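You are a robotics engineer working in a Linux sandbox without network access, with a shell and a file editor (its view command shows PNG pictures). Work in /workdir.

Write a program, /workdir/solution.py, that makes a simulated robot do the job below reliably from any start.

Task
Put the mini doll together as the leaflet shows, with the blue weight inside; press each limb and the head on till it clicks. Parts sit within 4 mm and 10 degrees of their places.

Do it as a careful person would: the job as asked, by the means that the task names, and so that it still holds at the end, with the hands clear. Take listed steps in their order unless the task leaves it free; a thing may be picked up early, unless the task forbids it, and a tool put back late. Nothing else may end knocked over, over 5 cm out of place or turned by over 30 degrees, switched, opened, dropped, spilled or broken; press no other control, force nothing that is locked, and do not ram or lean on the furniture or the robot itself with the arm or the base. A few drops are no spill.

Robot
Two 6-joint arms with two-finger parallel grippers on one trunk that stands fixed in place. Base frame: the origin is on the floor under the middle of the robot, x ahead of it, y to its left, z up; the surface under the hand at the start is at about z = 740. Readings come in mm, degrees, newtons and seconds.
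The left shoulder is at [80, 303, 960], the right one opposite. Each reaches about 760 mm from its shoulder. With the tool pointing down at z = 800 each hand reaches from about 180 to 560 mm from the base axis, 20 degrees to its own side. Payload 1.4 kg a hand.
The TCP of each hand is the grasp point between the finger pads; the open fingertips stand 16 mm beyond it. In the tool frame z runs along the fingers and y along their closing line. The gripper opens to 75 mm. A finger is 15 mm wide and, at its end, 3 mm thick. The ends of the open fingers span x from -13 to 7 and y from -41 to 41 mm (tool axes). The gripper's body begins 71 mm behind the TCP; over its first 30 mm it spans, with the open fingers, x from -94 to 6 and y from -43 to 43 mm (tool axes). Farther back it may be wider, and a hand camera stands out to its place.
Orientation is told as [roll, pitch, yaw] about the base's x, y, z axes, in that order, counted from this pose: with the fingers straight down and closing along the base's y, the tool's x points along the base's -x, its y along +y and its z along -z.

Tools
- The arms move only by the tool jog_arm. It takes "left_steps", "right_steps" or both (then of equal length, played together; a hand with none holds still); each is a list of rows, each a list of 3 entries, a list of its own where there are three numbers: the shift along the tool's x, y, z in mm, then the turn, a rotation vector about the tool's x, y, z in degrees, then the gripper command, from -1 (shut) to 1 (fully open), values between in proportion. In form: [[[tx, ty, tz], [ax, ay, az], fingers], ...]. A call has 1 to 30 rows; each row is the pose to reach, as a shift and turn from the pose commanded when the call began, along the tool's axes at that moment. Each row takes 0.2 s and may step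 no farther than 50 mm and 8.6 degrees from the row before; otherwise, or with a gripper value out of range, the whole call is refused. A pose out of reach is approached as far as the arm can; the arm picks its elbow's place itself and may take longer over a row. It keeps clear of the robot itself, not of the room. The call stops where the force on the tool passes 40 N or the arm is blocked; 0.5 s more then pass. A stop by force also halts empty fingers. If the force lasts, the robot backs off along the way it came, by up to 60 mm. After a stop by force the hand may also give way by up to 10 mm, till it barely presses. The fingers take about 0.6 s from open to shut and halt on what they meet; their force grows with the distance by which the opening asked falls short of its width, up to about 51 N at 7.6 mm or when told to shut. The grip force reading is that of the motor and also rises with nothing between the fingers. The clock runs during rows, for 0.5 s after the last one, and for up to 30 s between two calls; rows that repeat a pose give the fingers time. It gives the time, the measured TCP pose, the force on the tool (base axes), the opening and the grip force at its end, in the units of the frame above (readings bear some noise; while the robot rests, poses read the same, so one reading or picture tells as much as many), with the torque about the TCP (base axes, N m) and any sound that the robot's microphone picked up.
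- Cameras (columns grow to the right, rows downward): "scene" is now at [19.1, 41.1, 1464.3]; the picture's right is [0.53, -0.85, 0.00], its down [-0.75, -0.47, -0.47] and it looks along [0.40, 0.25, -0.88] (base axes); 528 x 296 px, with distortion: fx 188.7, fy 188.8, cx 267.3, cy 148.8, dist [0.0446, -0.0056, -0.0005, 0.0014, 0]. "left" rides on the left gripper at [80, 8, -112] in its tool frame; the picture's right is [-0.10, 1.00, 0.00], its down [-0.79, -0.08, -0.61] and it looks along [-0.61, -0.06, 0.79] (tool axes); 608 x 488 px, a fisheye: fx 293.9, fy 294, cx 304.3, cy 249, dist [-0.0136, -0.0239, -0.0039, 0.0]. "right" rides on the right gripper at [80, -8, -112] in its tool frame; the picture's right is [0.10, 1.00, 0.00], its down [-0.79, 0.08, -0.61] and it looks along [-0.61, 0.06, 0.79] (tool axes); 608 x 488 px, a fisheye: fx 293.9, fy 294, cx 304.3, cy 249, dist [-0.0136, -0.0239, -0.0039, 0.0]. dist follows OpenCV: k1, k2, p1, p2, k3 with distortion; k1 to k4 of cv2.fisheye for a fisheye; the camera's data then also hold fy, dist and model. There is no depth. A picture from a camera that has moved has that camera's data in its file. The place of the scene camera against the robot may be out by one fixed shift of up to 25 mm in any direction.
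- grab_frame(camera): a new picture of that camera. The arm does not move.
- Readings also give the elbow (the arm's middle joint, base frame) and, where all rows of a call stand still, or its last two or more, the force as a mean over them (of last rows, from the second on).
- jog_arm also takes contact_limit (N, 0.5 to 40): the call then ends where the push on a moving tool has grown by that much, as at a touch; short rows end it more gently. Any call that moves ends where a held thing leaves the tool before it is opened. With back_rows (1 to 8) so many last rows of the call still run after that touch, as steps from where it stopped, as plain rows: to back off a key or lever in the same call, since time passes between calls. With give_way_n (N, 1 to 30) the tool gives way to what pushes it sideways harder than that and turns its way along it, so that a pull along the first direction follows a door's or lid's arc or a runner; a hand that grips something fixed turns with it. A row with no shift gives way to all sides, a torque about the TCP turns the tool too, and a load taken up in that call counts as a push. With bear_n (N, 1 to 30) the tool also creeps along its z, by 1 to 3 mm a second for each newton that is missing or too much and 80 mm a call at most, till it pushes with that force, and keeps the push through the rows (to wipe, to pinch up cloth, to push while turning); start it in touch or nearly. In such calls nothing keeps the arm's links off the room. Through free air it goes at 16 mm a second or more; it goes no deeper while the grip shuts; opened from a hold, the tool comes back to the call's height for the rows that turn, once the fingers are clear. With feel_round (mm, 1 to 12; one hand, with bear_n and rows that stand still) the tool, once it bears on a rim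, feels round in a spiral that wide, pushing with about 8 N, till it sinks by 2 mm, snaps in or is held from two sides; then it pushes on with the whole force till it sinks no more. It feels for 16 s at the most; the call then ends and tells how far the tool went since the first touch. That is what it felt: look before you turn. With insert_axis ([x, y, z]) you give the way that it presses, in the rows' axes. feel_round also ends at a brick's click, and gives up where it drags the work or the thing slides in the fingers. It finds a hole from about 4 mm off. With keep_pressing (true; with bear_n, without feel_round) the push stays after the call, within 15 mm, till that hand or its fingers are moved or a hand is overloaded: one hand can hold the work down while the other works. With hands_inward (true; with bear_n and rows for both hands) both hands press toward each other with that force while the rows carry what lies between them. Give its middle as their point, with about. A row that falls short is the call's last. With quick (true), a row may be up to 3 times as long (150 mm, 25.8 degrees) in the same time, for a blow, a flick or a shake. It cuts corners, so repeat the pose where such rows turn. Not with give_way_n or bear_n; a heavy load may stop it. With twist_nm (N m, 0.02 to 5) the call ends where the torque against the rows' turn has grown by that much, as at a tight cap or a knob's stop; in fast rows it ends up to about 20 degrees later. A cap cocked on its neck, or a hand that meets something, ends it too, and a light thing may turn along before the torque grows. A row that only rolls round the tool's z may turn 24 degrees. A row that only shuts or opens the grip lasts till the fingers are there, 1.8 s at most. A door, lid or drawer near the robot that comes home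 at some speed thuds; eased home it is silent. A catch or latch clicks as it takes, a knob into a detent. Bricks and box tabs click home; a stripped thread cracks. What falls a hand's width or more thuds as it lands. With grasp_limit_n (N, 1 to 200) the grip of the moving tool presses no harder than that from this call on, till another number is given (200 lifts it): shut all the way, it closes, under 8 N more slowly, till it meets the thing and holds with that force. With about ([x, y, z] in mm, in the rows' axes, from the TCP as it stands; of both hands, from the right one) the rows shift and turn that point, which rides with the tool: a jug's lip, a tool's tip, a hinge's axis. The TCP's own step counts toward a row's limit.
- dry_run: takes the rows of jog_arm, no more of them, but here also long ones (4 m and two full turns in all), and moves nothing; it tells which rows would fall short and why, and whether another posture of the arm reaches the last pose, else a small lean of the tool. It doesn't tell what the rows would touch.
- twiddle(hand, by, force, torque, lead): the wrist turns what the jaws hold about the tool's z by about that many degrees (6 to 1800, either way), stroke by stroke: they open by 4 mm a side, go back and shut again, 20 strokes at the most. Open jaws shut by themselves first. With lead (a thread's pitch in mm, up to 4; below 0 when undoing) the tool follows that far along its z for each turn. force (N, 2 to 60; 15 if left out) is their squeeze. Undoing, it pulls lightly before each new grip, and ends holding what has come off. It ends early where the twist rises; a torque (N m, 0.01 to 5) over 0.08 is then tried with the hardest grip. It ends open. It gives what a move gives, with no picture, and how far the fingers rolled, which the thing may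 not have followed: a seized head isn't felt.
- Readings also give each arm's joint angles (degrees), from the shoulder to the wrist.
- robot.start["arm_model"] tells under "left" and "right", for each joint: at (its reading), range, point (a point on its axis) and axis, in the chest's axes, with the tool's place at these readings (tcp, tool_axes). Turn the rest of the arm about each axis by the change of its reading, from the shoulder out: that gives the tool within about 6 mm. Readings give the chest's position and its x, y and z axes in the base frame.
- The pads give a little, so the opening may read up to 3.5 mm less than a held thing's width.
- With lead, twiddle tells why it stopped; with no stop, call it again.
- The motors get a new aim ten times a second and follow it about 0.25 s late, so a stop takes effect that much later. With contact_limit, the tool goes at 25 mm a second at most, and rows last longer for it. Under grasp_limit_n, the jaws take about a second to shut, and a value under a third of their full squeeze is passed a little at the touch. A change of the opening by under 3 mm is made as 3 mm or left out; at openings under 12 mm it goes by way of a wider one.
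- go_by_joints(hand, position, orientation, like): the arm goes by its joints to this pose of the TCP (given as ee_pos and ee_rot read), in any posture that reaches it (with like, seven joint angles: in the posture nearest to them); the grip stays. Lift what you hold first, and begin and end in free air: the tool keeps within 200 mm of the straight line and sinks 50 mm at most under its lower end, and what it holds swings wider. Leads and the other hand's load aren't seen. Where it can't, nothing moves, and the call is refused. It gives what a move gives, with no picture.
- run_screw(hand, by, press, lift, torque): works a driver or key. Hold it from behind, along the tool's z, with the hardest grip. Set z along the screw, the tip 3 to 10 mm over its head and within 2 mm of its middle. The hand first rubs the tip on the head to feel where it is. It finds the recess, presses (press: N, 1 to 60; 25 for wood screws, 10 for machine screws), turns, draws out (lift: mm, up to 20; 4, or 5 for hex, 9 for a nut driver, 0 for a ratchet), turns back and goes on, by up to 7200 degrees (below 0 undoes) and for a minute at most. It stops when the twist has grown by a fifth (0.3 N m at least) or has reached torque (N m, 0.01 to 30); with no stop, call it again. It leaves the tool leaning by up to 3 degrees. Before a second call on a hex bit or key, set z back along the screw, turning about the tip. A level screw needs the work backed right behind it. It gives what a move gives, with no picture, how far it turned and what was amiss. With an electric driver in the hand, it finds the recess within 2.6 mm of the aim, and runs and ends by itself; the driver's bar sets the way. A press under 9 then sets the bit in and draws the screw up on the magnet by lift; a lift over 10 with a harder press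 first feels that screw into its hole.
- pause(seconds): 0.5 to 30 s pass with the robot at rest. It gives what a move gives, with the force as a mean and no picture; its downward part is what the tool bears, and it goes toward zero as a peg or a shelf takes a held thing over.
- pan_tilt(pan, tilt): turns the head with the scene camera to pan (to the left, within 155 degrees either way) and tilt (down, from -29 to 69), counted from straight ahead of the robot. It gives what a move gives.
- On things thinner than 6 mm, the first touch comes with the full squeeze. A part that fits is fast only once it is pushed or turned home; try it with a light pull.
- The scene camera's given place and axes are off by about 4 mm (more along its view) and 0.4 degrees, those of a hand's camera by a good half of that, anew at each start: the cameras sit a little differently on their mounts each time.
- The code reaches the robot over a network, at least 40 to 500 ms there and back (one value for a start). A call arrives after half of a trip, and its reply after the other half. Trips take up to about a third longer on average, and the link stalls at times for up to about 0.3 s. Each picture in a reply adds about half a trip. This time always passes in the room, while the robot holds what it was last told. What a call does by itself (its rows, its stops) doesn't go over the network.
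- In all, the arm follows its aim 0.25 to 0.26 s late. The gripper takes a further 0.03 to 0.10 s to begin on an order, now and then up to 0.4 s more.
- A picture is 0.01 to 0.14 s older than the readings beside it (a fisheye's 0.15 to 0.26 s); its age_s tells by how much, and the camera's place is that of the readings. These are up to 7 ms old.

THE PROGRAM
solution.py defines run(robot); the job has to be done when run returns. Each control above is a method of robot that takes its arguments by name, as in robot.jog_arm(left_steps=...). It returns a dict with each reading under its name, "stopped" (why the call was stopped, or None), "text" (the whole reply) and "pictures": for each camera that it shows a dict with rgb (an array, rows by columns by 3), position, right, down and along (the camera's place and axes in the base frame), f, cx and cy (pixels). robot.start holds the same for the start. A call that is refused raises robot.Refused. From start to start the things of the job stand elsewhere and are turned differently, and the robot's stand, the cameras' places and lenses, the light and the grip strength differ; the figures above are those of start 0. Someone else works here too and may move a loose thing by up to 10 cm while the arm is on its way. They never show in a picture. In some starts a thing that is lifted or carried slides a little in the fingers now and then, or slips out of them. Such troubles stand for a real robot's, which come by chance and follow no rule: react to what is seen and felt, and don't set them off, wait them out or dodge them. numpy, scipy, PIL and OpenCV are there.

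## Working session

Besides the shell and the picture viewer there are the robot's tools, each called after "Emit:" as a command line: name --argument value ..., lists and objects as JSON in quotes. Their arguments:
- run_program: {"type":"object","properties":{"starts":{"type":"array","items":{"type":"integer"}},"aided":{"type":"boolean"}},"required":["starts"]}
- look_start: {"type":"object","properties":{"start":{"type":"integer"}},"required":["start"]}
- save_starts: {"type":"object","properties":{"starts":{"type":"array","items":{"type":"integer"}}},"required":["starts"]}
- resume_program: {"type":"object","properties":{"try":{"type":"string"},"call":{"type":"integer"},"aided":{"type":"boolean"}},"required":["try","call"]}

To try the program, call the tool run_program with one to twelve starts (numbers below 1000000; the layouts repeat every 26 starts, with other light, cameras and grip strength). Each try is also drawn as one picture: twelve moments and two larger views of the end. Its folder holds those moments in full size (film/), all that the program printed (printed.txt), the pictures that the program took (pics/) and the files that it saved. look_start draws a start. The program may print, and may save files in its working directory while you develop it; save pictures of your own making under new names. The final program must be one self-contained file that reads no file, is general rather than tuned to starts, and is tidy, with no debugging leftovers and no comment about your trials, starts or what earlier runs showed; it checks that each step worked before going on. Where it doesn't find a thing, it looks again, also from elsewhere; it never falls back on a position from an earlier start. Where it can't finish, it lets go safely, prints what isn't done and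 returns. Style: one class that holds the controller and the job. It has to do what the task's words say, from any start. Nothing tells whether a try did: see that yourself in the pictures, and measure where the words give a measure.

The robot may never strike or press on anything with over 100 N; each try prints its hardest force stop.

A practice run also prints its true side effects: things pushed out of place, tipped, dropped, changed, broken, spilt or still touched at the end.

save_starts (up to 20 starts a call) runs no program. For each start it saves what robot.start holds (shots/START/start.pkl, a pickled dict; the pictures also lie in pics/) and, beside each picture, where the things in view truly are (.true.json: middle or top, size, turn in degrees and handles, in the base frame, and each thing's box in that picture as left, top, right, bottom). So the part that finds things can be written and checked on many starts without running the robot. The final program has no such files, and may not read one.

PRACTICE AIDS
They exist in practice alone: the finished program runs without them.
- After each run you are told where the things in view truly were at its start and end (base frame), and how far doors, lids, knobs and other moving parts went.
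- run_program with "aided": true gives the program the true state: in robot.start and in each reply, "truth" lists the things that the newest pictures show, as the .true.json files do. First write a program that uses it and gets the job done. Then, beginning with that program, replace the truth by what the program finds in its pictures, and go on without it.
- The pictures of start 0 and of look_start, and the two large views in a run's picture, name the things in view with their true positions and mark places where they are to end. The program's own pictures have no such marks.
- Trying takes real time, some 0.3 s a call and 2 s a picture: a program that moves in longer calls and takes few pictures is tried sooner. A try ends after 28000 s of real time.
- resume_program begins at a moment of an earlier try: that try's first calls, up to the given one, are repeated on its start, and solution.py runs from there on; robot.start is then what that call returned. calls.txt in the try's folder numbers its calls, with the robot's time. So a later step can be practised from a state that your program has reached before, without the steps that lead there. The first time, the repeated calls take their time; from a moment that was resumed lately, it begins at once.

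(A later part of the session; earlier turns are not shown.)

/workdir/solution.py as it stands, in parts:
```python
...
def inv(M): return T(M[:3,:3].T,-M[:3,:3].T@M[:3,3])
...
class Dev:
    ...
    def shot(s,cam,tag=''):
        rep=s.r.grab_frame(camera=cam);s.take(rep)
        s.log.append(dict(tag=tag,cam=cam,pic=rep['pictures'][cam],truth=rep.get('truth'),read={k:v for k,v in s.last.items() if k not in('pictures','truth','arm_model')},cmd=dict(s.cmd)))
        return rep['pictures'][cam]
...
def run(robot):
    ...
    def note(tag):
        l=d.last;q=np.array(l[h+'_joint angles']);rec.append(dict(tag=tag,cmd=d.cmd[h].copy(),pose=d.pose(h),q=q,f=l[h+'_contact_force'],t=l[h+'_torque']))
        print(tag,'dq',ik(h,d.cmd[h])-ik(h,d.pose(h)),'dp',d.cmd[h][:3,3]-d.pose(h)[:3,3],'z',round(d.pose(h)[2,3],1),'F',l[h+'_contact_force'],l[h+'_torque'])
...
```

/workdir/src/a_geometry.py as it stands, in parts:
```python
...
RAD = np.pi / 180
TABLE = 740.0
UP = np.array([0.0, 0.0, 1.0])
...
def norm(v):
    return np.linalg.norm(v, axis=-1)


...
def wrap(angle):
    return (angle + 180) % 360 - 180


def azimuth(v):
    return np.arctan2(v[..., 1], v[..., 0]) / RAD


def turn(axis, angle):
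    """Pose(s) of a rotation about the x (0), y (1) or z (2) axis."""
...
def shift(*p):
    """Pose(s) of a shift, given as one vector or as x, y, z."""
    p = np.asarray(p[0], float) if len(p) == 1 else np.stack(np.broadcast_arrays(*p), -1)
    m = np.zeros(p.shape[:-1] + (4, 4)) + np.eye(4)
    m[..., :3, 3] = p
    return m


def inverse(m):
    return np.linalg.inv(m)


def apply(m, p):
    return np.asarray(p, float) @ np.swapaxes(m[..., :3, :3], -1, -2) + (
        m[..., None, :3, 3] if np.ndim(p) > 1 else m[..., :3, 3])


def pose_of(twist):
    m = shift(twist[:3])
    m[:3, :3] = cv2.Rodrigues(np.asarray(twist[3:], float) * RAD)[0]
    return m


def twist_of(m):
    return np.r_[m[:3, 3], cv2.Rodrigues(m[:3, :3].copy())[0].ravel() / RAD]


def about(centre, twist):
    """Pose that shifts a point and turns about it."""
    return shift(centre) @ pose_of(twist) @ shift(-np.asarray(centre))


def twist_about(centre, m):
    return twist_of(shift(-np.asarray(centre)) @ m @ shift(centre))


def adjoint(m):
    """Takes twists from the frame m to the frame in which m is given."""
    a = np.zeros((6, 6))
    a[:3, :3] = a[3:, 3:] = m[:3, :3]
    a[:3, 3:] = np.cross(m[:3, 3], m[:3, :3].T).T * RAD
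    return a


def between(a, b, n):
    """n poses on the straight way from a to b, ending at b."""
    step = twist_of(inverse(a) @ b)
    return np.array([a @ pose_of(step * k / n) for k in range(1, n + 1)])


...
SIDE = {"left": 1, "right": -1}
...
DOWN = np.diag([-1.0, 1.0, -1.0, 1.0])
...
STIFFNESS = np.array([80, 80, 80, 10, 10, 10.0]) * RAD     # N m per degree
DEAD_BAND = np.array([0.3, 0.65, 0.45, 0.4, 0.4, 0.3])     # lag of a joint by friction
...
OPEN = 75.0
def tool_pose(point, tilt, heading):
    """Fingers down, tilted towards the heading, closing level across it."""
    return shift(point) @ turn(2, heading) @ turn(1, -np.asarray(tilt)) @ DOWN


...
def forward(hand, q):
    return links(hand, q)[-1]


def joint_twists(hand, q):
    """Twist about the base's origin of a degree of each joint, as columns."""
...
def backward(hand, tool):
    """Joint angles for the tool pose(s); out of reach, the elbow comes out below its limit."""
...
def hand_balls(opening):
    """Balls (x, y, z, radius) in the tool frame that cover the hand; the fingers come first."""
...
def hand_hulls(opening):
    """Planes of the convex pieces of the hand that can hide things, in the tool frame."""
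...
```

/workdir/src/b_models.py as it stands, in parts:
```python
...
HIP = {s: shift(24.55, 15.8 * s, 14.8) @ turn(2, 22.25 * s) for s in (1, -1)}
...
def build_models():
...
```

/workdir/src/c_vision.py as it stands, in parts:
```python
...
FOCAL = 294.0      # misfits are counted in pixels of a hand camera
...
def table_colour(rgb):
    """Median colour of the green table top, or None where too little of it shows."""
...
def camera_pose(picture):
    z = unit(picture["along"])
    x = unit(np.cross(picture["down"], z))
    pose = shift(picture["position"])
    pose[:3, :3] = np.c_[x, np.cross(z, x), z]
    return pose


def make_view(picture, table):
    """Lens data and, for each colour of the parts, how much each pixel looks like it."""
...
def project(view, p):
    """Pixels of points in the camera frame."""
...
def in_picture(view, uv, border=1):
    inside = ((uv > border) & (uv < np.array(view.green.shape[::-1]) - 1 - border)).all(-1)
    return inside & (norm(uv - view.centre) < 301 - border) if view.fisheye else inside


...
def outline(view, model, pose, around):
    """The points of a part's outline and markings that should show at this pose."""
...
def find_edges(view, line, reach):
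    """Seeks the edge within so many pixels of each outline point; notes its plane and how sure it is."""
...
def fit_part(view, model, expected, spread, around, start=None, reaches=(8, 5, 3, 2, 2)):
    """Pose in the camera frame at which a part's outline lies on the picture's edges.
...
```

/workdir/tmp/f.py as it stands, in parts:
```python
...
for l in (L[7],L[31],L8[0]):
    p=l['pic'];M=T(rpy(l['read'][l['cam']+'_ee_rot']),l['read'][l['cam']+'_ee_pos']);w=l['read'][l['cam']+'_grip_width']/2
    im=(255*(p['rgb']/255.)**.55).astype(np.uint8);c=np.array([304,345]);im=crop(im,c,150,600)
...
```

```bash
cd /workdir/src; cat > d_core.py <<'E'


# ------------------------------------------------------------------- the job

KINDS = ("torso", "head", "weight", "leg", "leg", "left arm", "right arm", "soother")
STATES = 36 + 6 * len(KINDS)
SLACK = np.array([1.3] * 3 + [0.35] * 3)       # what joint offsets leave unexplained of a hand's pose
REST = {kind: np.eye(4) for kind in KINDS}     # how a part lies on the table
REST["leg"] = shift(0, 0, 13.6)
for _name, _s in SIDE.items():
    REST[_name + " arm"] = shift(0, 0, 12.4) @ turn(1, 3.5) @ turn(0, 3.4 * _s)


class DollMaker:
    """Keeps one Kalman estimate of the arms' errors and the parts' poses, and works by it."""

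    def __init__(self, robot):
        self.robot = robot
        self.models = build_models()
        self.covariance = np.zeros((STATES, STATES))
        self.parts = [Record(kind=kind, model=self.models[kind], slot=slice(36 + 6 * i, 42 + 6 * i), pose=None,
                             parent=None, fit=None, index=i) for i, kind in enumerate(KINDS)]
        self.torso, self.head, self.weight = self.parts[:3]
        self.soother = self.parts[-1]
        self.hands = [Record(name=name, slot=slice(18 * i, 18 * i + 18), q=None, offsets=np.zeros(6),
                             slack=np.eye(4), asked=OPEN, bias=np.zeros(6), band=DEAD_BAND.copy(),
                             table=None, index=i) for i, name in enumerate(SIDE)]
        self.note(robot.start)
        for hand in self.hands:
            hand.command = forward(hand.name, hand.q)
            hand.mount = inverse(hand.command) @ camera_pose(robot.start["pictures"][hand.name])
            self.covariance[hand.slot, hand.slot] = np.diag(
                np.r_[[1.4] * 3, [2.8] * 3, SLACK, [1.6] * 3, [0.25] * 3] ** 2)

    def other(self, hand):
        return self.hands[1 - hand.index]

    # -------------------------------------------------------------- estimate

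    def note(self, reply):
        """Takes in the readings of a reply; the farther an arm went, the less is known of its slack."""
        for hand in self.hands:
            if hand.name + "_ee_pos" not in reply:
                continue
            roll, pitch, yaw = reply[hand.name + "_ee_rot"]
            q = backward(hand.name, shift(reply[hand.name + "_ee_pos"])
                         @ turn(2, yaw) @ turn(1, pitch) @ turn(0, roll) @ DOWN)
            if hand.q is not None:
                kept = np.exp(-norm(q - hand.q) / 120)
                k = np.arange(6, 12) + hand.slot.start
                hand.slack = pose_of(kept * twist_of(hand.slack))
                self.covariance[k] *= kept
                self.covariance[:, k] *= kept
                self.covariance[k, k] += (1 - kept ** 2) * SLACK ** 2
            hand.q = q
            hand.opening = reply[hand.name + "_grip_width"]
            hand.force = np.array(reply[hand.name + "_contact_force"])
        return reply

    def locate(self, thing, camera=False):
        """Pose of a hand, its camera or a part, and how it moves with the estimate."""
        if thing is None:
            return np.eye(4), np.zeros((6, STATES))
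        if hasattr(thing, "kind"):
            pose, moves = self.locate(thing.parent)
            pose = pose @ thing.pose
            moves[:, thing.slot] += adjoint(pose)
            return pose, moves
        tool, moves = self.where(thing), np.zeros((6, STATES))
        pose = tool @ thing.mount if camera else tool
        moves[:, thing.slot] = np.hstack([joint_twists(thing.name, thing.q + thing.offsets),
                                          adjoint(tool), adjoint(pose) * camera])
        return pose, moves

    def where(self, thing):
        if thing is None:
            return np.eye(4)
        if hasattr(thing, "kind"):
            return self.where(thing.parent) @ thing.pose
        return forward(thing.name, thing.q + thing.offsets) @ thing.slack

    def update(self, moves, information, gradient):
        """Kalman step for a measure that depends on the estimate by moves; gives the measure's change."""
        cross = self.covariance @ moves.T
        gain = cross @ np.linalg.inv(np.eye(len(moves)) + information @ moves @ cross)
        step = -gain @ gradient
        self.covariance -= gain @ information @ cross.T
        self.covariance = (self.covariance + self.covariance.T) / 2
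        for hand in self.hands:
            offsets, slack, mount = step[hand.slot].reshape(3, 6)
            hand.offsets = hand.offsets + offsets
            hand.slack, hand.mount = hand.slack @ pose_of(slack), hand.mount @ pose_of(mount)
        for part in self.known():
            part.pose = part.pose @ pose_of(step[part.slot])
        return moves @ step

    def known(self):
        return [part for part in self.parts if part.pose is not None]

    def loosen(self, part, mm, degrees):
        """The part may have moved by about so much (numbers or triples in its own axes)."""
        lever = adjoint(shift(part.model.middle))
        spread = np.r_[np.broadcast_to(mm, 3), np.broadcast_to(degrees, 3)]
        self.covariance[part.slot, part.slot] += lever @ np.diag(spread ** 2.0) @ lever.T

    def assume(self, part, parent, pose, mm, degrees):
        """Starts the estimate of a part anew."""
        part.parent, part.pose = parent, pose
        self.covariance[part.slot] = self.covariance[:, part.slot] = 0
        self.loosen(part, mm, degrees)

    def hand_over(self, part, parent):
        """From now on the part rides with this hand or part, or with none."""
        (pose, moves), (base, base_moves) = self.locate(part), self.locate(parent)
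        change = np.eye(STATES)
        change[part.slot] = adjoint(inverse(pose)) @ (moves - base_moves)
        self.covariance = change @ self.covariance @ change.T
        part.parent, part.pose = parent, inverse(base) @ pose

    def put_on_table(self, part):
        """Tells the estimate that the part rests on the table."""
        for _ in range(2):
            pose, moves = self.locate(part)
            foot = pose @ inverse(REST[part.kind])
            misfit = np.array([foot[2, 3] - TABLE, -foot[1, 2] / RAD, foot[0, 2] / RAD])
            information = np.diag(1 / np.array([0.4, *[2.0 if part.kind[-3:] in ("leg", "arm") else 0.4] * 2]) ** 2)
            self.update((adjoint(shift(-foot[:3, 3])) @ moves)[2:5], information, information @ misfit)

    # --------------------------------------------------------------- looking

    def snapshot(self, hand):
        picture = self.note(self.robot.grab_frame(camera=hand.name))["pictures"][hand.name]
        colour = table_colour(picture["rgb"])
        if colour is not None:
            hand.table = colour if hand.table is None else 0.6 * hand.table + 0.4 * colour
        view = make_view(picture, hand.table if hand.table is not None else np.array([100, 120, 100.0]))
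        view.hand = hand
        return view

    def surroundings(self, view, part):
        """The other parts and the hands, in the frame of this view's camera."""
        to_camera = inverse(self.where(view.hand) @ view.hand.mount)
        return Record(parts=[(p.model, to_camera @ self.where(p)) for p in self.known() if p is not part],
                      hulls=[planes @ inverse(to_camera @ self.where(hand)) for hand in self.hands
                             for planes in hand_hulls(hand.opening)])

    def expectation(self, view, part):
        """Pose of the part in the camera frame, and how its twist about its middle moves with the estimate."""
        (camera, camera_moves), (pose, moves) = self.locate(view.hand, camera=True), self.locate(part)
        seen = inverse(camera) @ pose
        return seen, adjoint(inverse(camera @ shift(apply(seen, part.model.middle)))) @ (moves - camera_moves)

    def match(self, view, part, tries=1):
        """Best fit of the part around where it is expected; several starts where that is unsure."""
        expected, moves = self.expectation(view, part)
        middle = apply(expected, part.model.middle)
        spread = moves @ self.covariance @ moves.T + np.diag([0.3] * 3 + [0.5] * 3) ** 2
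        wobble = np.sqrt(np.trace(spread[:3, :3]) + np.trace(spread[3:, 3:]) * (0.6 * part.model.radius * RAD) ** 2)
        reach = np.clip(1.5 * wobble * FOCAL / norm(middle), 5, 30)
        reaches = [r for r in (30, 20, 13, 8, 5, 3, 2, 2) if r <= reach]
        around = self.surroundings(view, part)
        random = np.random.default_rng(0)
        best = None
        for k in range(max(tries, int(reach / 5))):
            start = about(middle, random.multivariate_normal(np.zeros(6), spread) * (k > 0)) @ expected
            fit = fit_part(view, part.model, expected, spread, around, start, reaches)
            fit.merit = fit.match * min(1, fit.shown / 40) - 0.004 * fit.oddness
            if best is None or fit.merit > best.merit:
                best = fit
            if best.match > 0.85 and best.shown > 60 and best.oddness < 20:
                break
        return best

    def absorb(self, view, part, fit):
        """Updates the estimate with a fit, allowing for what is wrong in models and lenses."""
        expected, moves = self.expectation(view, part)
        middle = apply(fit.pose, part.model.middle)
        doubt = np.diag([0.1] * 3 + [0.3] * 3) ** 2
        doubt[:3, :3] += 0.004 ** 2 * np.outer(middle, middle)
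        damping = np.linalg.inv(np.eye(6) + fit.information @ doubt)
        information, away = damping @ fit.information, twist_about(middle, expected @ inverse(fit.pose))
        away += self.update(moves, information, damping @ fit.gradient + information @ away)
        part.pose = (inverse(self.where(part.parent)) @ self.where(view.hand) @ view.hand.mount
                     @ about(middle, away) @ fit.pose)

    def look(self, hand, *wanted):
        """Takes a picture and refines every part in it; tells whether the wanted parts are as expected."""
        view = self.snapshot(hand)
        to_camera = inverse(self.where(hand) @ hand.mount)
        middles = {p.index: apply(to_camera @ self.where(p), p.model.middle) for p in self.known()}
        for part in sorted(self.known(), key=lambda p: norm(middles[p.index]) / p.model.radius):
            part.fit, needed = None, any(part is p for p in wanted)
            middle = middles[part.index]
            if needed or (norm(middle) < 420 and in_picture(view, project(view, middle), 10)):
                part.fit = self.match(view, part, 3 if needed else 1)
                part.fit.good = part.fit.match > 0.55 and part.fit.matched > 25 and part.fit.oddness < 45
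                if part.fit.good:
                    self.absorb(view, part, part.fit)
        self.view = view
        return all(part.fit.good for part in wanted)

    # ---------------------------------------------------------------- moving

    def joints_for(self, hand, tool):
        """The readings at which the tool truly has this pose."""
        return backward(hand.name, tool @ inverse(hand.slack)) - hand.offsets

    def play(self, plans, **options):
        """Commands rows of joint angles, given as (hand, rows); False where the robot stopped by itself."""
        count = max(len(rows) for _, rows in plans)
        plans = [(hand, np.vstack([backward(hand.name, hand.command), rows] + [rows[-1:]] * (count - len(rows))))
                 for hand, rows in plans]
        pieces = np.ones(count, int)
        for hand, rows in plans:
            poses = forward(hand.name, rows)
            steps = np.array([twist_of(m) for m in inverse(poses[:-1]) @ poses[1:]])
            pieces = np.maximum(pieces, np.ceil(np.maximum(norm(steps[:, :3]) / 42, norm(steps[:, 3:]) / 7.5)))
        times = np.concatenate([k + np.arange(1, n + 1) / n for k, n in enumerate(pieces)])
        self.sounds = ""
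        for first in range(0, len(times), 30):
            steps = {}
            for hand, rows in plans:
                q = np.stack([np.interp(times[first:first + 30], np.arange(count + 1), c) for c in rows.T], 1)
                poses = forward(hand.name, q)
                twists = [twist_of(m) for m in inverse(hand.command) @ poses]
                steps[hand.name + "_steps"] = [[t[:3].tolist(), t[3:].tolist(), float(2 * hand.asked / OPEN - 1)]
                                               for t in twists]
                hand.command = poses[-1]
            reply = self.note(self.robot.jog_arm(**steps, **options))
            self.sounds += reply["text"]
            if reply["stopped"]:
                for hand, _ in plans:
                    hand.command = forward(hand.name, hand.q)
                return False
        return True

    def against_friction(self, hand, path):
        """Commands that make the joints follow this path of readings although they lag."""
        moving = np.diff(np.vstack([hand.q, path]), axis=0)
        way = np.where(np.abs(moving) > 0.01, np.sign(moving), 0)
        rows = path + hand.bias + way * hand.band
        return np.vstack([rows, rows[-1:], rows[-1:]]), way[-1]

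    def follow(self, hand, path, learn=True):
        """Moves along a path of readings; in free air, learns the joints' lag from where they end."""
        rows, way = self.against_friction(hand, path)
        done = self.play([(hand, rows)])
        if done and learn:
            short = np.clip(path[-1] - hand.q, -0.6, 0.6) * np.abs(way)
            hand.bias = np.clip(hand.bias + 0.5 * short, -2, 2)
            hand.band = np.clip(hand.band + 0.12 * way * short, 0.1, 1.5)
        return done

    def slide(self, hand, *goals, step=12.0, learn=True):
        """Moves the tool in straight lines through these poses."""
        poses = [self.where(hand)]
        for goal in goals:
            way = twist_of(inverse(poses[-1]) @ goal)
            poses += list(between(poses[-1], goal, int(max(norm(way[:3]), 3 * norm(way[3:])) / step) + 1))
        return self.follow(hand, self.joints_for(hand, np.array(poses[1:])), learn)

    def settle(self, hand, goal, within=0.6, point=(0, 0, 0)):
        """Creeps up on a pose till this point of the tool is within so much; the wrist does the fine part."""
        for _ in range(8):
            tool = self.where(hand)
            centre = apply(tool, point)
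            miss = twist_about(centre, goal @ inverse(tool))
            if norm(miss[:3]) < within and norm(miss[3:]) < 2 * within:
                return True
            moves = adjoint(shift(-centre)) @ joint_twists(hand.name, hand.q + hand.offsets)
            weights = np.array([1, 1, 1, 0.5, 0.5, 0.5])
            step = np.linalg.solve(moves.T * weights ** 2 @ moves + 0.01 * np.eye(6), moves.T * weights ** 2 @ miss)
            free = np.abs(step) > [0.15, 0.2, 0.15, 0, 0, 0]
            step[~free] = 0
            step[free] = np.linalg.lstsq(moves[:, free] * weights[:, None], miss * weights, rcond=1e-3)[0]
            if not self.follow(hand, (hand.q + step * (np.abs(step) > 0.04))[None]):
                break
        return False

    def anchor(self, hand, q):
        """Goes to these readings by joints, which also makes the commanded pose known exactly."""
        tool = forward(hand.name, q)
        r = tool @ DOWN
        angles = np.array([np.arctan2(r[2, 1], r[2, 2]), -np.arcsin(r[2, 0]), np.arctan2(r[1, 0], r[0, 0])]) / RAD
        self.note(self.robot.go_by_joints(hand=hand.name, position=tool[:3, 3].tolist(),
                                          orientation=angles.tolist(), like=np.insert(q, 2, 0).tolist()))
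        hand.command, hand.bias = tool, np.zeros(6)

    def set_grip(self, hand, opening, **options):
        hand.asked = opening
        return self.play([(hand, np.array([backward(hand.name, hand.command)] * 4))], **options)

    def loaded(self, hand, q, force, point):
        """Command at which the soft arm, standing at q, puts this force on a point."""
        moves = adjoint(shift(-point)) @ joint_twists(hand.name, q + hand.offsets)
        return q + hand.bias + moves[:3].T @ force / RAD / 1000 / STIFFNESS
E
cat > x_dev.py <<'E'


import pickle, time, os
np.set_printoptions(precision=2, suppress=True, linewidth=190)


def true_pose(t):
    c = np.array(t['centre'], float); n = t['name'].split()[-1]
    if n in ('torso', 'head'):
        return n, shift(c[0], c[1], TABLE) @ turn(2, t['yaw'] - 90) @ shift(-2.2 * (n == 'head'), 0, 0)
    if n == 'leg':
        return n, shift(c[0], c[1], TABLE) @ turn(2, t['yaw'] + 173.3) @ shift(-40, 0, 0) @ REST[n]
    if n == 'arm':
        n, s = ('left arm', 1) if t['tilt'] == 94 else ('right arm', -1)
        return n, shift(c[0], c[1], TABLE) @ turn(2, t['yaw'] + 90 * s) @ shift(-22.5, 20 * s, 0) @ REST[n]
    return n, shift(c[0], c[1], TABLE)


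class Counting:
    def __init__(s, robot):
        s.r = robot; s.start = robot.start; s.Refused = robot.Refused; s.n = 0; s.last = robot.start; s.truth = robot.start.get('truth')
    def __getattr__(s, k):
        def f(**kw):
            s.n += 1; s.last = getattr(s.r, k)(**kw)
            if s.last.get('truth'): s.truth = s.last['truth']
            if s.last.get('stopped'): print('#%d STOPPED' % s.n, s.last['stopped'])
            extra = [l for l in s.last['text'].split('\n') if not l.startswith(('left', 'right', 'clock', 'chest', 'head pan'))]
            if extra and k != 'grab_frame': print('#%d' % s.n, k, extra)
            return s.last
        return f


class Trial(DollMaker):
    quiet = False
    def __init__(s, robot):
        super().__init__(Counting(robot)); os.makedirs('dbg', exist_ok=True)
    def say(s, *a): print('#%d' % s.robot.n, *a)
    def state(s):
        return pickle.dumps({k: v for k, v in s.__dict__.items() if k not in ('robot', 'models', 'view')}, 4)
    def dump(s, name):
        for p in s.parts: p.model = None
        open('dbg/%s.pkl' % name, 'wb').write(pickle.dumps((s.robot.n, s.state())))
        for p in s.parts: p.model = s.models[p.kind]
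    def load(s, blob):
        s.robot.n, st = pickle.loads(blob); s.__dict__.update(pickle.loads(st))
        for p in s.parts: p.model = s.models[p.kind]
    def snapshot(s, hand):
        v = super().snapshot(hand); s.dump('%04d' % s.robot.n)
        pickle.dump(dict(s.robot.last['pictures'][hand.name], rgb=cv2.imencode('.png', v.rgb)[1], hand=hand.name), open('dbg/%04d.pic' % s.robot.n, 'wb'))
        return v
    def draw(s, view):
        k = 2; im = cv2.resize((255 * (view.rgb / 255.) ** .7).astype(np.uint8), None, fx=k, fy=k, interpolation=cv2.INTER_CUBIC)
        for p in s.known():
            l = outline(view, p.model, s.expectation(view, p)[0], s.surroundings(view, p))
            if len(l.point) < 3: continue
            find_edges(view, l, 3)
            for uv, q, o in zip(project(view, l.point), l.sure, l.offset):
                cv2.circle(im, tuple(np.round(uv * k + .5).astype(int).tolist()), 1, (80, 80, 255) if q < .3 else (0, 255, 0) if abs(o) < 1 else (255, 0, 0), -1)
        cv2.imwrite('dbg/%04d_%s.jpg' % (s.robot.n, view.hand.name), im[..., ::-1])
    def look(s, hand, *wanted, **kw):
        r = super().look(hand, *wanted, **kw); s.draw(s.view)
        s.say('look', hand.name, r, ' '.join('%s%s:%.2f/%d/%d' % ('' if p.fit.good else '!', p.kind.replace(' ', '')[:5], p.fit.match, p.fit.shown, p.fit.oddness) for p in s.known() if p.fit and p.fit.shown > 15))
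        return r
    def settle(s, hand, goal, within=0.6, point=(0, 0, 0)):
        n = s.robot.n; r = super().settle(hand, goal, within, point)
        if not s.quiet or not r: s.say('settle', hand.name, r, s.robot.n - n, twist_about(apply(s.where(hand), point), goal @ inverse(s.where(hand))), 'bias', hand.bias, 'band', hand.band)
        return r
    def from_truth(s, things):
        for t in things:
            k, P = true_pose(t)
            for p in s.parts:
                if p.kind == k and (p.pose is None or norm(p.pose[:3, 3] - P[:3, 3]) < 20):
                    if p.pose is None: s.assume(p, None, P, 2, 3); s.put_on_table(p)
                    break
E
cat > e7.py <<'E'


def run(robot):
    s = Trial(robot); L, R = s.hands
    s.from_truth(robot.start['truth'])
    home = {h.name: backward(h.name, tool_pose((330, 300 * SIDE[h.name], 980), 15, -25 * SIDE[h.name])) for h in s.hands}
    def jm(h, q):
        n = int(np.abs(q - h.q).max() / 6) + 1; s.follow(h, np.linspace(h.q, q, n + 1)[1:])
    for h in s.hands: s.anchor(h, home[h.name]); print(home[h.name] - h.q)
    for h in s.hands:
        g = SIDE[h.name]
        for p, t, a in (((400, 180 * g, 930), 10, -25 * g), ((440, 60 * g, 900), 20, -35 * g)):
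            jm(h, s.joints_for(h, tool_pose(p, t, a))); s.snapshot(h); s.from_truth(s.robot.truth); s.look(h)
        jm(h, home[h.name]); print(h.offsets)
    def up(M, d): return shift(0, 0, d) @ M
    def pick(h, part, G, opening=OPEN):
        h.asked = opening
        jm(h, s.joints_for(h, up(s.where(part) @ G, 100))); s.look(h, part)
        s.slide(h, up(s.where(part) @ G, 30)); s.look(h, part)
        s.slide(h, s.where(part) @ G, step=6); s.settle(h, s.where(part) @ G, 1); s.look(h, part); s.settle(h, s.where(part) @ G, .7)
        s.set_grip(h, 0); s.hand_over(part, h); s.loosen(part, 1.5, 4); s.look(h, part)
        s.say('gripped', part.kind, h.opening, twist_of(G @ part.pose))
    def release(h, part, opening=OPEN):
        s.set_grip(h, opening); s.hand_over(part, None); s.loosen(part, 1.5, 3); s.put_on_table(part); s.look(h, part)
    torso = s.torso
    print('torso', twist_of(s.where(torso)))
    G = tool_pose((0, 0, 62), 10, -90)
    if abs(wrap(azimuth(-(s.where(torso) @ G)[:3, 0]) + 15)) > 90: G = tool_pose((0, 0, 62), 10, 90)
    print(s.joints_for(L, s.where(torso) @ G))
    pick(L, torso, G); s.slide(L, up(s.where(L), 70))
    site = shift(500, -10, TABLE) @ turn(2, 180)
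    M = site @ inverse(torso.pose); print(s.joints_for(L, M))
    jm(L, s.joints_for(L, up(M, 70))); s.slide(L, up(M, 6)); s.look(L, torso); M = site @ inverse(torso.pose); s.settle(L, up(M, 4), 1); s.slide(L, up(M, -2), learn=False)
    release(L, torso); s.slide(L, up(s.where(L), 100)); jm(L, home['left'])
    s.say('torso at', twist_of(s.where(torso)))
    leg = min(s.parts[3:5], key=lambda p: p.pose[1, 3])
    pick(R, leg, tool_pose((44, 0, 5.7), 40, 180), 50); s.slide(R, up(s.where(R), 60)); s.look(R, leg); s.say('in hand', twist_of(leg.pose))
    def limb_goal(d): return s.where(torso) @ HIP[1] @ shift(d, 0, 0) @ inverse(leg.pose)
    jm(R, s.joints_for(R, up(limb_goal(70), 50)))
    H = tool_pose((0, -3, 45), 52, 90); print(s.joints_for(L, s.where(torso) @ H))
    L.asked = OPEN; jm(L, s.joints_for(L, up(s.where(torso) @ H @ shift(0, 0, -70), 60))); s.slide(L, s.where(torso) @ H @ shift(0, 0, -60)); s.look(L, torso)
    s.slide(L, s.where(torso) @ H, step=8); s.settle(L, s.where(torso) @ H, 1); s.look(L, torso); s.settle(L, s.where(torso) @ H, .6)
    s.set_grip(L, 0); s.loosen(torso, 1, 2); s.look(L, torso); s.say('holder', L.opening, twist_of(s.where(torso)))
    s.slide(R, limb_goal(30)); s.look(R, torso, leg); s.look(L, torso)
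    tip = leg.pose[:3, 3]
    s.slide(R, limb_goal(11), step=4); s.settle(R, limb_goal(11), .5, tip); s.look(R, torso, leg); s.look(L, torso); s.settle(R, limb_goal(11), .4, tip)
    def rel(): return twist_of(inverse(s.where(torso) @ HIP[1]) @ s.where(leg))
    s.dump('ready'); s.say('ready', rel())
    qL = L.q.copy()
    for d in (8, 6, 4, 2, 0):
        s.slide(R, limb_goal(d), step=1, learn=False); s.say('d', d, rel(), R.force)
    s.loosen(leg, .5, 1); s.loosen(torso, .5, 1); s.look(R, torso, leg); s.look(L, torso); s.say('seen', rel())
    qR = s.joints_for(R, limb_goal(0)); seat = s.where(torso) @ HIP[1]; ax = -seat[:3, 0]; pt = seat[:3, 3]; base = s.where(torso)[:3, 3]
    f0 = 0
    for f in (2, 4, 6, 8, 10, 12, 14, 16, 18, 20, 23, 26):
        fs = np.r_[np.linspace(f0, f, 4)[1:], f, f]; f0 = f
        ok = s.play([(R, np.array([s.loaded(R, qR, ax * x, pt) for x in fs])), (L, np.array([s.loaded(L, qL, -ax * x * .8, pt) + s.loaded(L, qL, -UP * min(10, 2 * x), base) - qL - L.bias for x in fs]))])
        s.say('f', f, rel(), R.force, L.force, 'dqL', L.q - qL, 'dqR', R.q - qR)
        if f % 4 == 0: s.loosen(leg, .7, 1.5); s.loosen(torso, 1, 1.5); s.look(R, torso, leg); s.look(L, torso); s.say('seen', rel())
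        if not ok or 'click' in s.sounds or norm(rel()[:3]) > 14: break
    fs = np.linspace(f, 0, 8)
    s.play([(R, np.array([s.loaded(R, qR, ax * x, pt) for x in fs])), (L, np.array([s.loaded(L, qL, -ax * x * .8, pt) + s.loaded(L, qL, -UP * min(10, 2 * x), base) - qL - L.bias for x in fs]))])
    s.loosen(leg, .7, 1.5); s.loosen(torso, 1, 1.5); s.look(R, torso, leg); s.look(L, torso); s.say('unloaded', rel())
    s.set_grip(R, 50); s.hand_over(leg, None); s.loosen(leg, 1, 3); s.look(R, torso, leg); s.say('released', rel())
    s.slide(R, up(s.where(R), 80)); s.set_grip(L, OPEN); s.slide(L, s.where(L) @ shift(0, 0, -70)); s.loosen(leg, 1, 2); s.loosen(torso, 1, 2); s.look(R); s.look(L); s.say('end', rel())
    print(s.robot.truth); s.dump('end')
E
cd ..; cat > build.sh <<'E'
#!/bin/sh
cd /workdir/src; cat a_geometry.py b_models.py c_vision.py d_core.py $(ls [e-w]_*.py 2>/dev/null) "$@" > ../solution.py
E
chmod +x build.sh; ./build.sh x_dev.py e7.py; cat > tmp/t.py <<'E'
exec(open('solution.py').read())
import types
st=pickle.load(open('shots/13/start.pkl','rb'))
t=time.time();s=Trial(types.SimpleNamespace(start=st,Refused=Exception));print(time.time()-t)
for h in s.hands: print(h.q,st[h.name+'_joint angles'],forward(h.name,h.q)[:3,3],st[h.name+'_ee_pos'],twist_of(h.mount))
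s.from_truth(pickle.load(open('tmp/layouts.pkl','rb'))[13])
s.robot.grab_frame=lambda camera:st
for h in s.hands:
    t=time.time();s.look(h);print(time.time()-t,h.offsets)
for p in s.known(): print(p.kind,twist_of(p.pose))
E
python tmp/t.py
```

```text
0.16263866424560547
[15.21 11.96 87.96 79.8  89.35 15.01] [15.2, 12.0, 0.0, 88.0, 79.8, 89.3, 15.0] [331.6 212.4 994.8] [331.6, 212.4, 994.8] [  79.63    7.35 -112.64  -28.48  -31.34   91.71]
[-27.42   5.31  96.77  77.82  90.85 -27.22] [-27.4, 5.3, 0.0, 96.8, 77.8, 90.9, -27.2] [ 278.5 -438.8  990.2] [278.5, -438.8, 990.2] [  79.47   -8.34 -112.18  -30.6   -27.78   81.02]
#0 look left True torso:0.79/327/0
0.5189709663391113 [-0.61  0.15  0.13 -0.2   0.68  0.34]
#0 look right True 
0.07913041114807129 [0. 0. 0. 0. 0. 0.]
torso [491.01 184.79 739.92   0.01   0.01 -76.52]
head [ 675.36 -288.9   740.      0.      0.    -73.  ]
weight [683. -12. 740.   0.   0.   0.]
leg [547.34  83.29 753.6    0.     0.   155.3 ]
leg [ 512.   -201.79  753.6     0.      0.   -179.7 ]
left arm [ 681.34 -146.1   752.4     5.26    0.58  -79.05]
right arm [633.07 109.51 752.4   -4.92   1.39  60.07]
```

Emit:
run_program --starts '[13]' --aided true

```text
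start 13: the program crashed; ended at 56 s after 40 calls; force stops 0; side effects: md torso is still touched; picture: runs/009_start13/film.png
truly, at the start (base frame, mm): mini doll torso middle [491.0, 185.0, 788.0], turned 13.0 degrees; body weight middle [683.0, -12.0, 781.0], turned 3.0 degrees; mini doll leg middle [511.0, 100.0, 758.0], turned -18.0 degrees; mini doll leg middle [472.0, -202.0, 758.0], turned 7.0 degrees; mini doll arm middle [627.0, 139.0, 750.0], turned 150.0 degrees; mini doll arm middle [666.0, -172.0, 750.0], turned -169.0 degrees; mini doll head middle [676.0, -291.0, 774.0], turned 17.0 degrees
truly, at the end (base frame, mm): mini doll torso middle [489.0, -8.0, 789.0], turned -90.0 degrees; body weight middle [683.0, -12.0, 781.0], turned 3.0 degrees; mini doll leg middle [511.0, 100.0, 758.0], turned -18.0 degrees; mini doll leg middle [472.0, -202.0, 758.0], turned 7.0 degrees; mini doll arm middle [627.0, 139.0, 750.0], turned 150.0 degrees; mini doll arm middle [666.0, -172.0, 750.0], turned -169.0 degrees; mini doll head middle [676.0, -291.0, 774.0], turned 17.0 degrees; magnetic soother middle [686.0, -74.0, 748.0], turned -96.0 degrees; leaflet middle [878.0, -186.0, 873.0], turned -92.0 degrees
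57 740.14  -0.2   -0.16 -76.06]
[14.92 46.74 78.56 45.51 94.38 26.95]
#18 look left True torso:0.82/539/0 weigh:0.99/132/0 leg:0.99/175/2 right:0.96/111/0
#20 look left True torso:0.83/756/1 weigh:0.98/151/0 leg:0.91/204/1 right:0.90/100/0
#24 settle left True 3 [-0.53  0.56  0.39  0.24  0.   -0.01] bias [ 0.06 -0.33 -0.09 -0.    0.09  0.02] band [0.24 0.74 0.49 0.36 0.44 0.39]
#25 look left True torso:0.80/821/3 weigh:0.98/158/0 leg:0.84/223/0 right:0.96/77/0 sooth:0.76/49/0
#33 settle left False 8 [-0.21  0.2   1.05 -0.22  0.15  0.04] bias [ 0.02 -0.35 -0.45  0.17 -0.15  0.01] band [0.24 0.74 0.45 0.21 0.34 0.39]
#35 look left True torso:0.74/756/8 weigh:0.99/159/0 leg:0.87/227/2 sooth:0.79/48/0
#35 gripped torso 46.8 [ 3.2  -2.39 -0.1  -0.7   0.02 -0.43]
[ 36.96  80.27  13.75  79.26  81.37 -53.56]
#39 look left True torso:0.61/757/0 weigh:0.90/215/4 !leg:0.06/63/0 lefta:0.70/146/0 sooth:0.84/60/0
Traceback (most recent call last):
  File "solution.py", line 969, in run
    jm(L, s.joints_for(L, up(M, 70))); s.slide(L, up(M, 6)); s.look(L, torso); M = site @ inverse(torso.pose); s.settle(L, up(M, 4), 1); s.slide(L, up(M, -2), learn=False)
                                                                                                               ~~~~~~~~^^^^^^^^^^^^^^^^
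  File "solution.py", line 927, in settle
    n = s.robot.n; r = super().settle(hand, goal, within, point)
                       ~~~~~~~~~~~~~~^^^^^^^^^^^^^^^^^^^^^^^^^^^
  File "solution.py", line 842, in settle
    if not self.follow(hand, (hand.q + step * (np.abs(step) > 0.04))[None]):
           ~~~~~~~~~~~^^^^^^^^^^^^^^^^^^^^^^^^^^^^^^^^^^^^^^^^^^^^^^^^^^^^^
  File "solution.py", line 813, in follow
    done = self.play([(hand, rows)])
  File "solution.py", line 795, in play
    reply = self.note(self.robot.jog_arm(**steps, **options))
                      ~~~~~~~~~~~~~~~~~~^^^^^^^^^^^^^^^^^^^^
  File "solution.py", line 886, in f
    s.n += 1; s.last = getattr(s.r, k)(**kw)
                       ~~~~~~~~~~~~~~~^^^^^^
Refused: row 3 steps farther than a row can; nothing moved
```

```bash
cd /workdir; head -30 runs/009_start13/printed.txt; ls runs/009_start13 runs/009_start13/dbg | head -60; cat > dev/show.py <<'E'
import sys,glob,cv2,numpy as np
run=glob.glob('/workdir/runs/%s*'%sys.argv[1])[0];ims=[];z=None
for a in sys.argv[2:]:
    if a.startswith('z'): z=[int(x) for x in a[1:].split(',')];continue
    f=sorted(glob.glob(run+'/**/%04d_*.jpg'%int(a),recursive=True))
    if not f: print('no',a);continue
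    im=cv2.imread(f[0])
    im=im[z[1]*2-z[2]*2:z[1]*2+z[2]*2,z[0]*2-z[2]*2:z[0]*2+z[2]*2] if z else im[:,120:1096]
    im=cv2.resize(im,(600,600),interpolation=cv2.INTER_AREA);cv2.putText(im,f[0].split('/')[-1][:-4],(5,20),0,.7,(0,255,255),2);ims.append(im)
n=2 if len(ims) in(2,4) else min(3,len(ims))
while len(ims)%n: ims.append(ims[0]*0)
cv2.imwrite('/workdir/tmp/a.png',np.vstack([np.hstack(ims[i:i+n]) for i in range(0,len(ims),n)]))
E
python dev/show.py 009 z304,244,150 20 35 39
```

```text
[-0.09 -0.62  0.6  -0.36 -0.63 -0.44]
[ 0.2  -0.64  0.6  -0.37 -0.3   0.43]
#5 look left True torso:0.78/417/0 leg:0.90/130/0
#8 look left True torso:0.85/568/5 weigh:0.94/74/0 leg:0.97/185/0 right:0.88/168/0
[-0.99  0.31  0.04 -0.06 -0.03  0.53]
#12 look right True leg:1.00/170/0
#15 look right True torso:0.69/190/5 head:0.85/138/0 leg:0.91/145/1 leg:0.93/175/1 lefta:0.86/127/0 sooth:0.92/44/0
[-0.02  0.85 -0.74  0.85  2.1   1.85]
torso [490.03 184.57 740.14  -0.2   -0.16 -76.06]
[14.92 46.74 78.56 45.51 94.38 26.95]
#18 look left True torso:0.82/539/0 weigh:0.99/132/0 leg:0.99/175/2 right:0.96/111/0
#20 look left True torso:0.83/756/1 weigh:0.98/151/0 leg:0.91/204/1 right:0.90/100/0
#24 settle left True 3 [-0.53  0.56  0.39  0.24  0.   -0.01] bias [ 0.06 -0.33 -0.09 -0.    0.09  0.02] band [0.24 0.74 0.49 0.36 0.44 0.39]
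#25 look left True torso:0.80/821/3 weigh:0.98/158/0 leg:0.84/223/0 right:0.96/77/0 sooth:0.76/49/0
#33 settle left False 8 [-0.21  0.2   1.05 -0.22  0.15  0.04] bias [ 0.02 -0.35 -0.45  0.17 -0.15  0.01] band [0.24 0.74 0.45 0.21 0.34 0.39]
#35 look left True torso:0.74/756/8 weigh:0.99/159/0 leg:0.87/227/2 sooth:0.79/48/0
#35 gripped torso 46.8 [ 3.2  -2.39 -0.1  -0.7   0.02 -0.43]
[ 36.96  80.27  13.75  79.26  81.37 -53.56]
#39 look left True torso:0.61/757/0 weigh:0.90/215/4 !leg:0.06/63/0 lefta:0.70/146/0 sooth:0.84/60/0
Traceback (most recent call last):
  File "solution.py", line 969, in run
    jm(L, s.joints_for(L, up(M, 70))); s.slide(L, up(M, 6)); s.look(L, torso); M = site @ inverse(torso.pose); s.settle(L, up(M, 4), 1); s.slide(L, up(M, -2), learn=False)
                                                                                                               ~~~~~~~~^^^^^^^^^^^^^^^^
  File "solution.py", line 927, in settle
    n = s.robot.n; r = super().settle(hand, goal, within, point)
                       ~~~~~~~~~~~~~~^^^^^^^^^^^^^^^^^^^^^^^^^^^
runs/009_start13:
calls.txt
dbg
film
film.png
pics
printed.txt
solution.py

runs/009_start13/dbg:
0004.pic
0004.pkl
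0005.pic
0005.pkl
0005_left.jpg
0007.pic
0007.pkl
0008.pic
0008.pkl
0008_left.jpg
0011.pic
0011.pkl
0012.pic
0012.pkl
0012_right.jpg
0014.pic
0014.pkl
0015.pic
0015.pkl
0015_right.jpg
0018.pic
0018.pkl
0018_left.jpg
0020.pic
0020.pkl
0020_left.jpg
0025.pic
0025.pkl
0025_left.jpg
0035.pic
0035.pkl
0035_left.jpg
0039.pic
0039.pkl
0039_left.jpg
```

View /workdir/tmp/a.png

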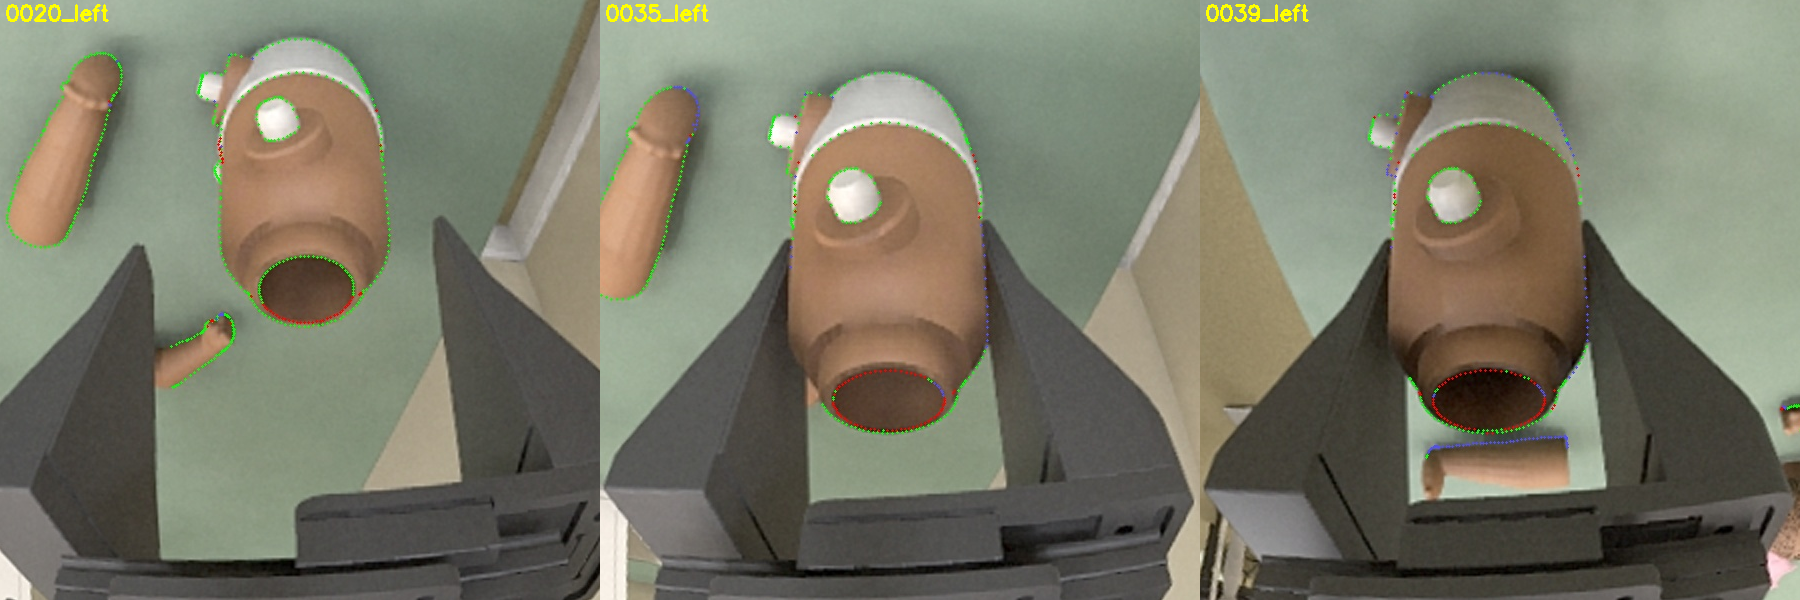

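```bash
cd /workdir; python - <<'E'
s=open('src/d_core.py').read()
old=s[s.index("        count = max(len(rows) for _, rows in plans)"):s.index("            reply = self.note(self.robot.jog_arm(**steps, **options))")]
new='''        count = max(len(rows) for _, rows in plans)
        paths = [np.vstack([backward(hand.name, hand.command), rows] + [rows[-1:]] * (count - len(rows)))
                 for hand, rows in plans]
        while True:
            poses = [forward(hand.name, path) for (hand, _), path in zip(plans, paths)]
            steps = np.array([[twist_of(m) for m in inverse(p[:-1]) @ p[1:]] for p in poses])
            long = np.flatnonzero(((norm(steps[..., :3]) > 46) | (norm(steps[..., 3:]) > 8)).any(0))
            if not len(long):
                break
            paths = [np.insert(path, long + 1, (path[long] + path[long + 1]) / 2, 0) for path in paths]
        self.sounds = ""
        for first in range(1, len(paths[0]), 30):
            steps = {}
            for (hand, _), path in zip(plans, poses):
                twists = [twist_of(m) for m in inverse(hand.command) @ path[first:first + 30]]
                steps[hand.name + "_steps"] = [[t[:3].tolist(), t[3:].tolist(), float(2 * hand.asked / OPEN - 1)]
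                                               for t in twists]
                hand.command = path[first:first + 30][-1]
'''
s=s.replace(old,new);open('src/d_core.py','w').write(s)
s=open('src/x_dev.py').read()
s=s.replace("    def from_truth(",'''    def follow(s, hand, path, learn=True):
        q0, c0 = hand.q.copy(), backward(hand.name, hand.command); r = super().follow(hand, path, learn)
        with open('dbg/follow.txt', 'a') as f: print(s.robot.n, hand.index, int(learn), len(path), *np.r_[q0, c0, path[-1], backward(hand.name, hand.command), hand.q].round(3), file=f)
        return r
    def from_truth(''')
open('src/x_dev.py','w').write(s)
s=open('src/e7.py').read()
s=s.replace("tool_pose((0, 0, 62), 10,","tool_pose((0, 0, 62), 25,").replace("shift(500, -10, TABLE)","shift(470, -20, TABLE)")
open('src/e7.py','w').write(s)
E
./build.sh x_dev.py e7.py; cat > tmp/t.py <<'E'
exec(open('solution.py').read())
site=shift(470,-20,TABLE)@turn(2,180)
for d in (0,70): print(backward('left',shift(0,0,d)@site@tool_pose((0,0,62),25,90)))
print(backward('left',site@tool_pose((0,-3,45),52,90)))
print(backward('right',site@HIP[1]@tool_pose((44,0,5.7),40,180)),backward('right',shift(0,0,50)@site@HIP[1]@tool_pose((114,0,5.7),40,180)))
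def balls(M,o): b=hand_balls(o);return np.c_[apply(M,b[:,:3]),b[:,3]]
def gap(A,B): return (norm(A[:,None,:3]-B[None,:,:3])-A[:,None,3]-B[None,:,3]).min()
print(gap(balls(tool_pose((0,-3,45),52,90),50),balls(HIP[1]@tool_pose((44,0,5.7),40,180),23)))
E
python tmp/t.py
```

```text
[ 35.23  56.03  62.6   46.31  69.81 -52.07]
[ 35.23  52.91  52.32  59.72  69.81 -52.07]
[ 27.46  49.09  90.34  10.02  45.63 -49.84]
[ 38.44  33.02 126.12 -18.   100.32  12.54] [ 42.33  12.89 140.81 -11.94 102.75  15.65]
-0.1659014068441209
```

```bash
cd /workdir; cat > tmp/t.py <<'E'
exec(open('solution.py').read())
def balls(M,o): b=hand_balls(o);return np.c_[apply(M,b[:,:3]),b[:,3]]
def gap(A,B):
    D=norm(A[:,None,:3]-B[None,:,:3])-A[:,None,3]-B[None,:,3];i,j=np.unravel_index(D.argmin(),D.shape);return round(D.min()),int(i),int(j)
for x in (22,34,46):
  for ht,hh in ((50,90),(58,90),(58,75)):
    print('leg',x,ht,hh,[(lt,gap(balls(tool_pose((0,-3,45),ht,hh),50),balls(HIP[1]@tool_pose((x,0,5.7),lt,180),25))) for lt in (35,42,48)])
for ht in (45,55,62):
    print('arm',ht,[(lt,gap(balls(tool_pose((0,-3,69),ht,90),46),balls(SHOULDER[1]@tool_pose((16,0,8),lt,180),21))) for lt in (35,42,48)])
for t in (35,42,48,52): b=balls(tool_pose((0,0,19),t,0),25);print(t,(b[:,2]-b[:,3])[-5])
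E
python tmp/t.py
```

```text
leg 22 50 90 [(35, (-18, 40, 63)), (42, (-12, 39, 18)), (48, (-9, 39, 18))]
leg 22 58 90 [(35, (-20, 39, 59)), (42, (-7, 39, 18)), (48, (-2, 39, 18))]
leg 22 58 75 [(35, (-12, 39, 59)), (42, (1, 39, 18)), (48, (7, 39, 18))]
leg 34 50 90 [(35, (-10, 40, 63)), (42, (-7, 39, 18)), (48, (2, 39, 18))]
leg 34 58 90 [(35, (-8, 39, 59)), (42, (0, 39, 18)), (48, (8, 39, 18))]
leg 34 58 75 [(35, (0, 39, 59)), (42, (9, 39, 18)), (48, (17, 39, 18))]
leg 46 50 90 [(35, (-5, 39, 18)), (42, (3, 39, 18)), (48, (14, 39, 18))]
leg 46 58 90 [(35, (1, 39, 18)), (42, (10, 39, 18)), (48, (20, 39, 18))]
leg 46 58 75 [(35, (9, 39, 18)), (42, (19, 39, 18)), (48, (28, 39, 18))]
arm 45 [(35, (-14, 57, 18)), (42, (-7, 40, 18)), (48, (-2, 40, 18))]
arm 55 [(35, (-3, 40, 18)), (42, (5, 40, 18)), (48, (14, 40, 18))]
arm 62 [(35, (7, 40, 18)), (42, (17, 40, 18)), (48, (23, 22, 0))]
35 44.41479292038622
42 27.666959427592502
48 12.938129823003834
52 3.011838588418435
```

```bash
cd /workdir; sed -i 's/tool_pose((44, 0, 5.7), 40, 180)/tool_pose((44, 0, 5.0), 46, 180)/; s/tool_pose((0, -3, 45), 52, 90)/tool_pose((0, -3, 45), 56, 90)/' src/e7.py; ./build.sh x_dev.py e7.py
```

```text
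(no output)
```

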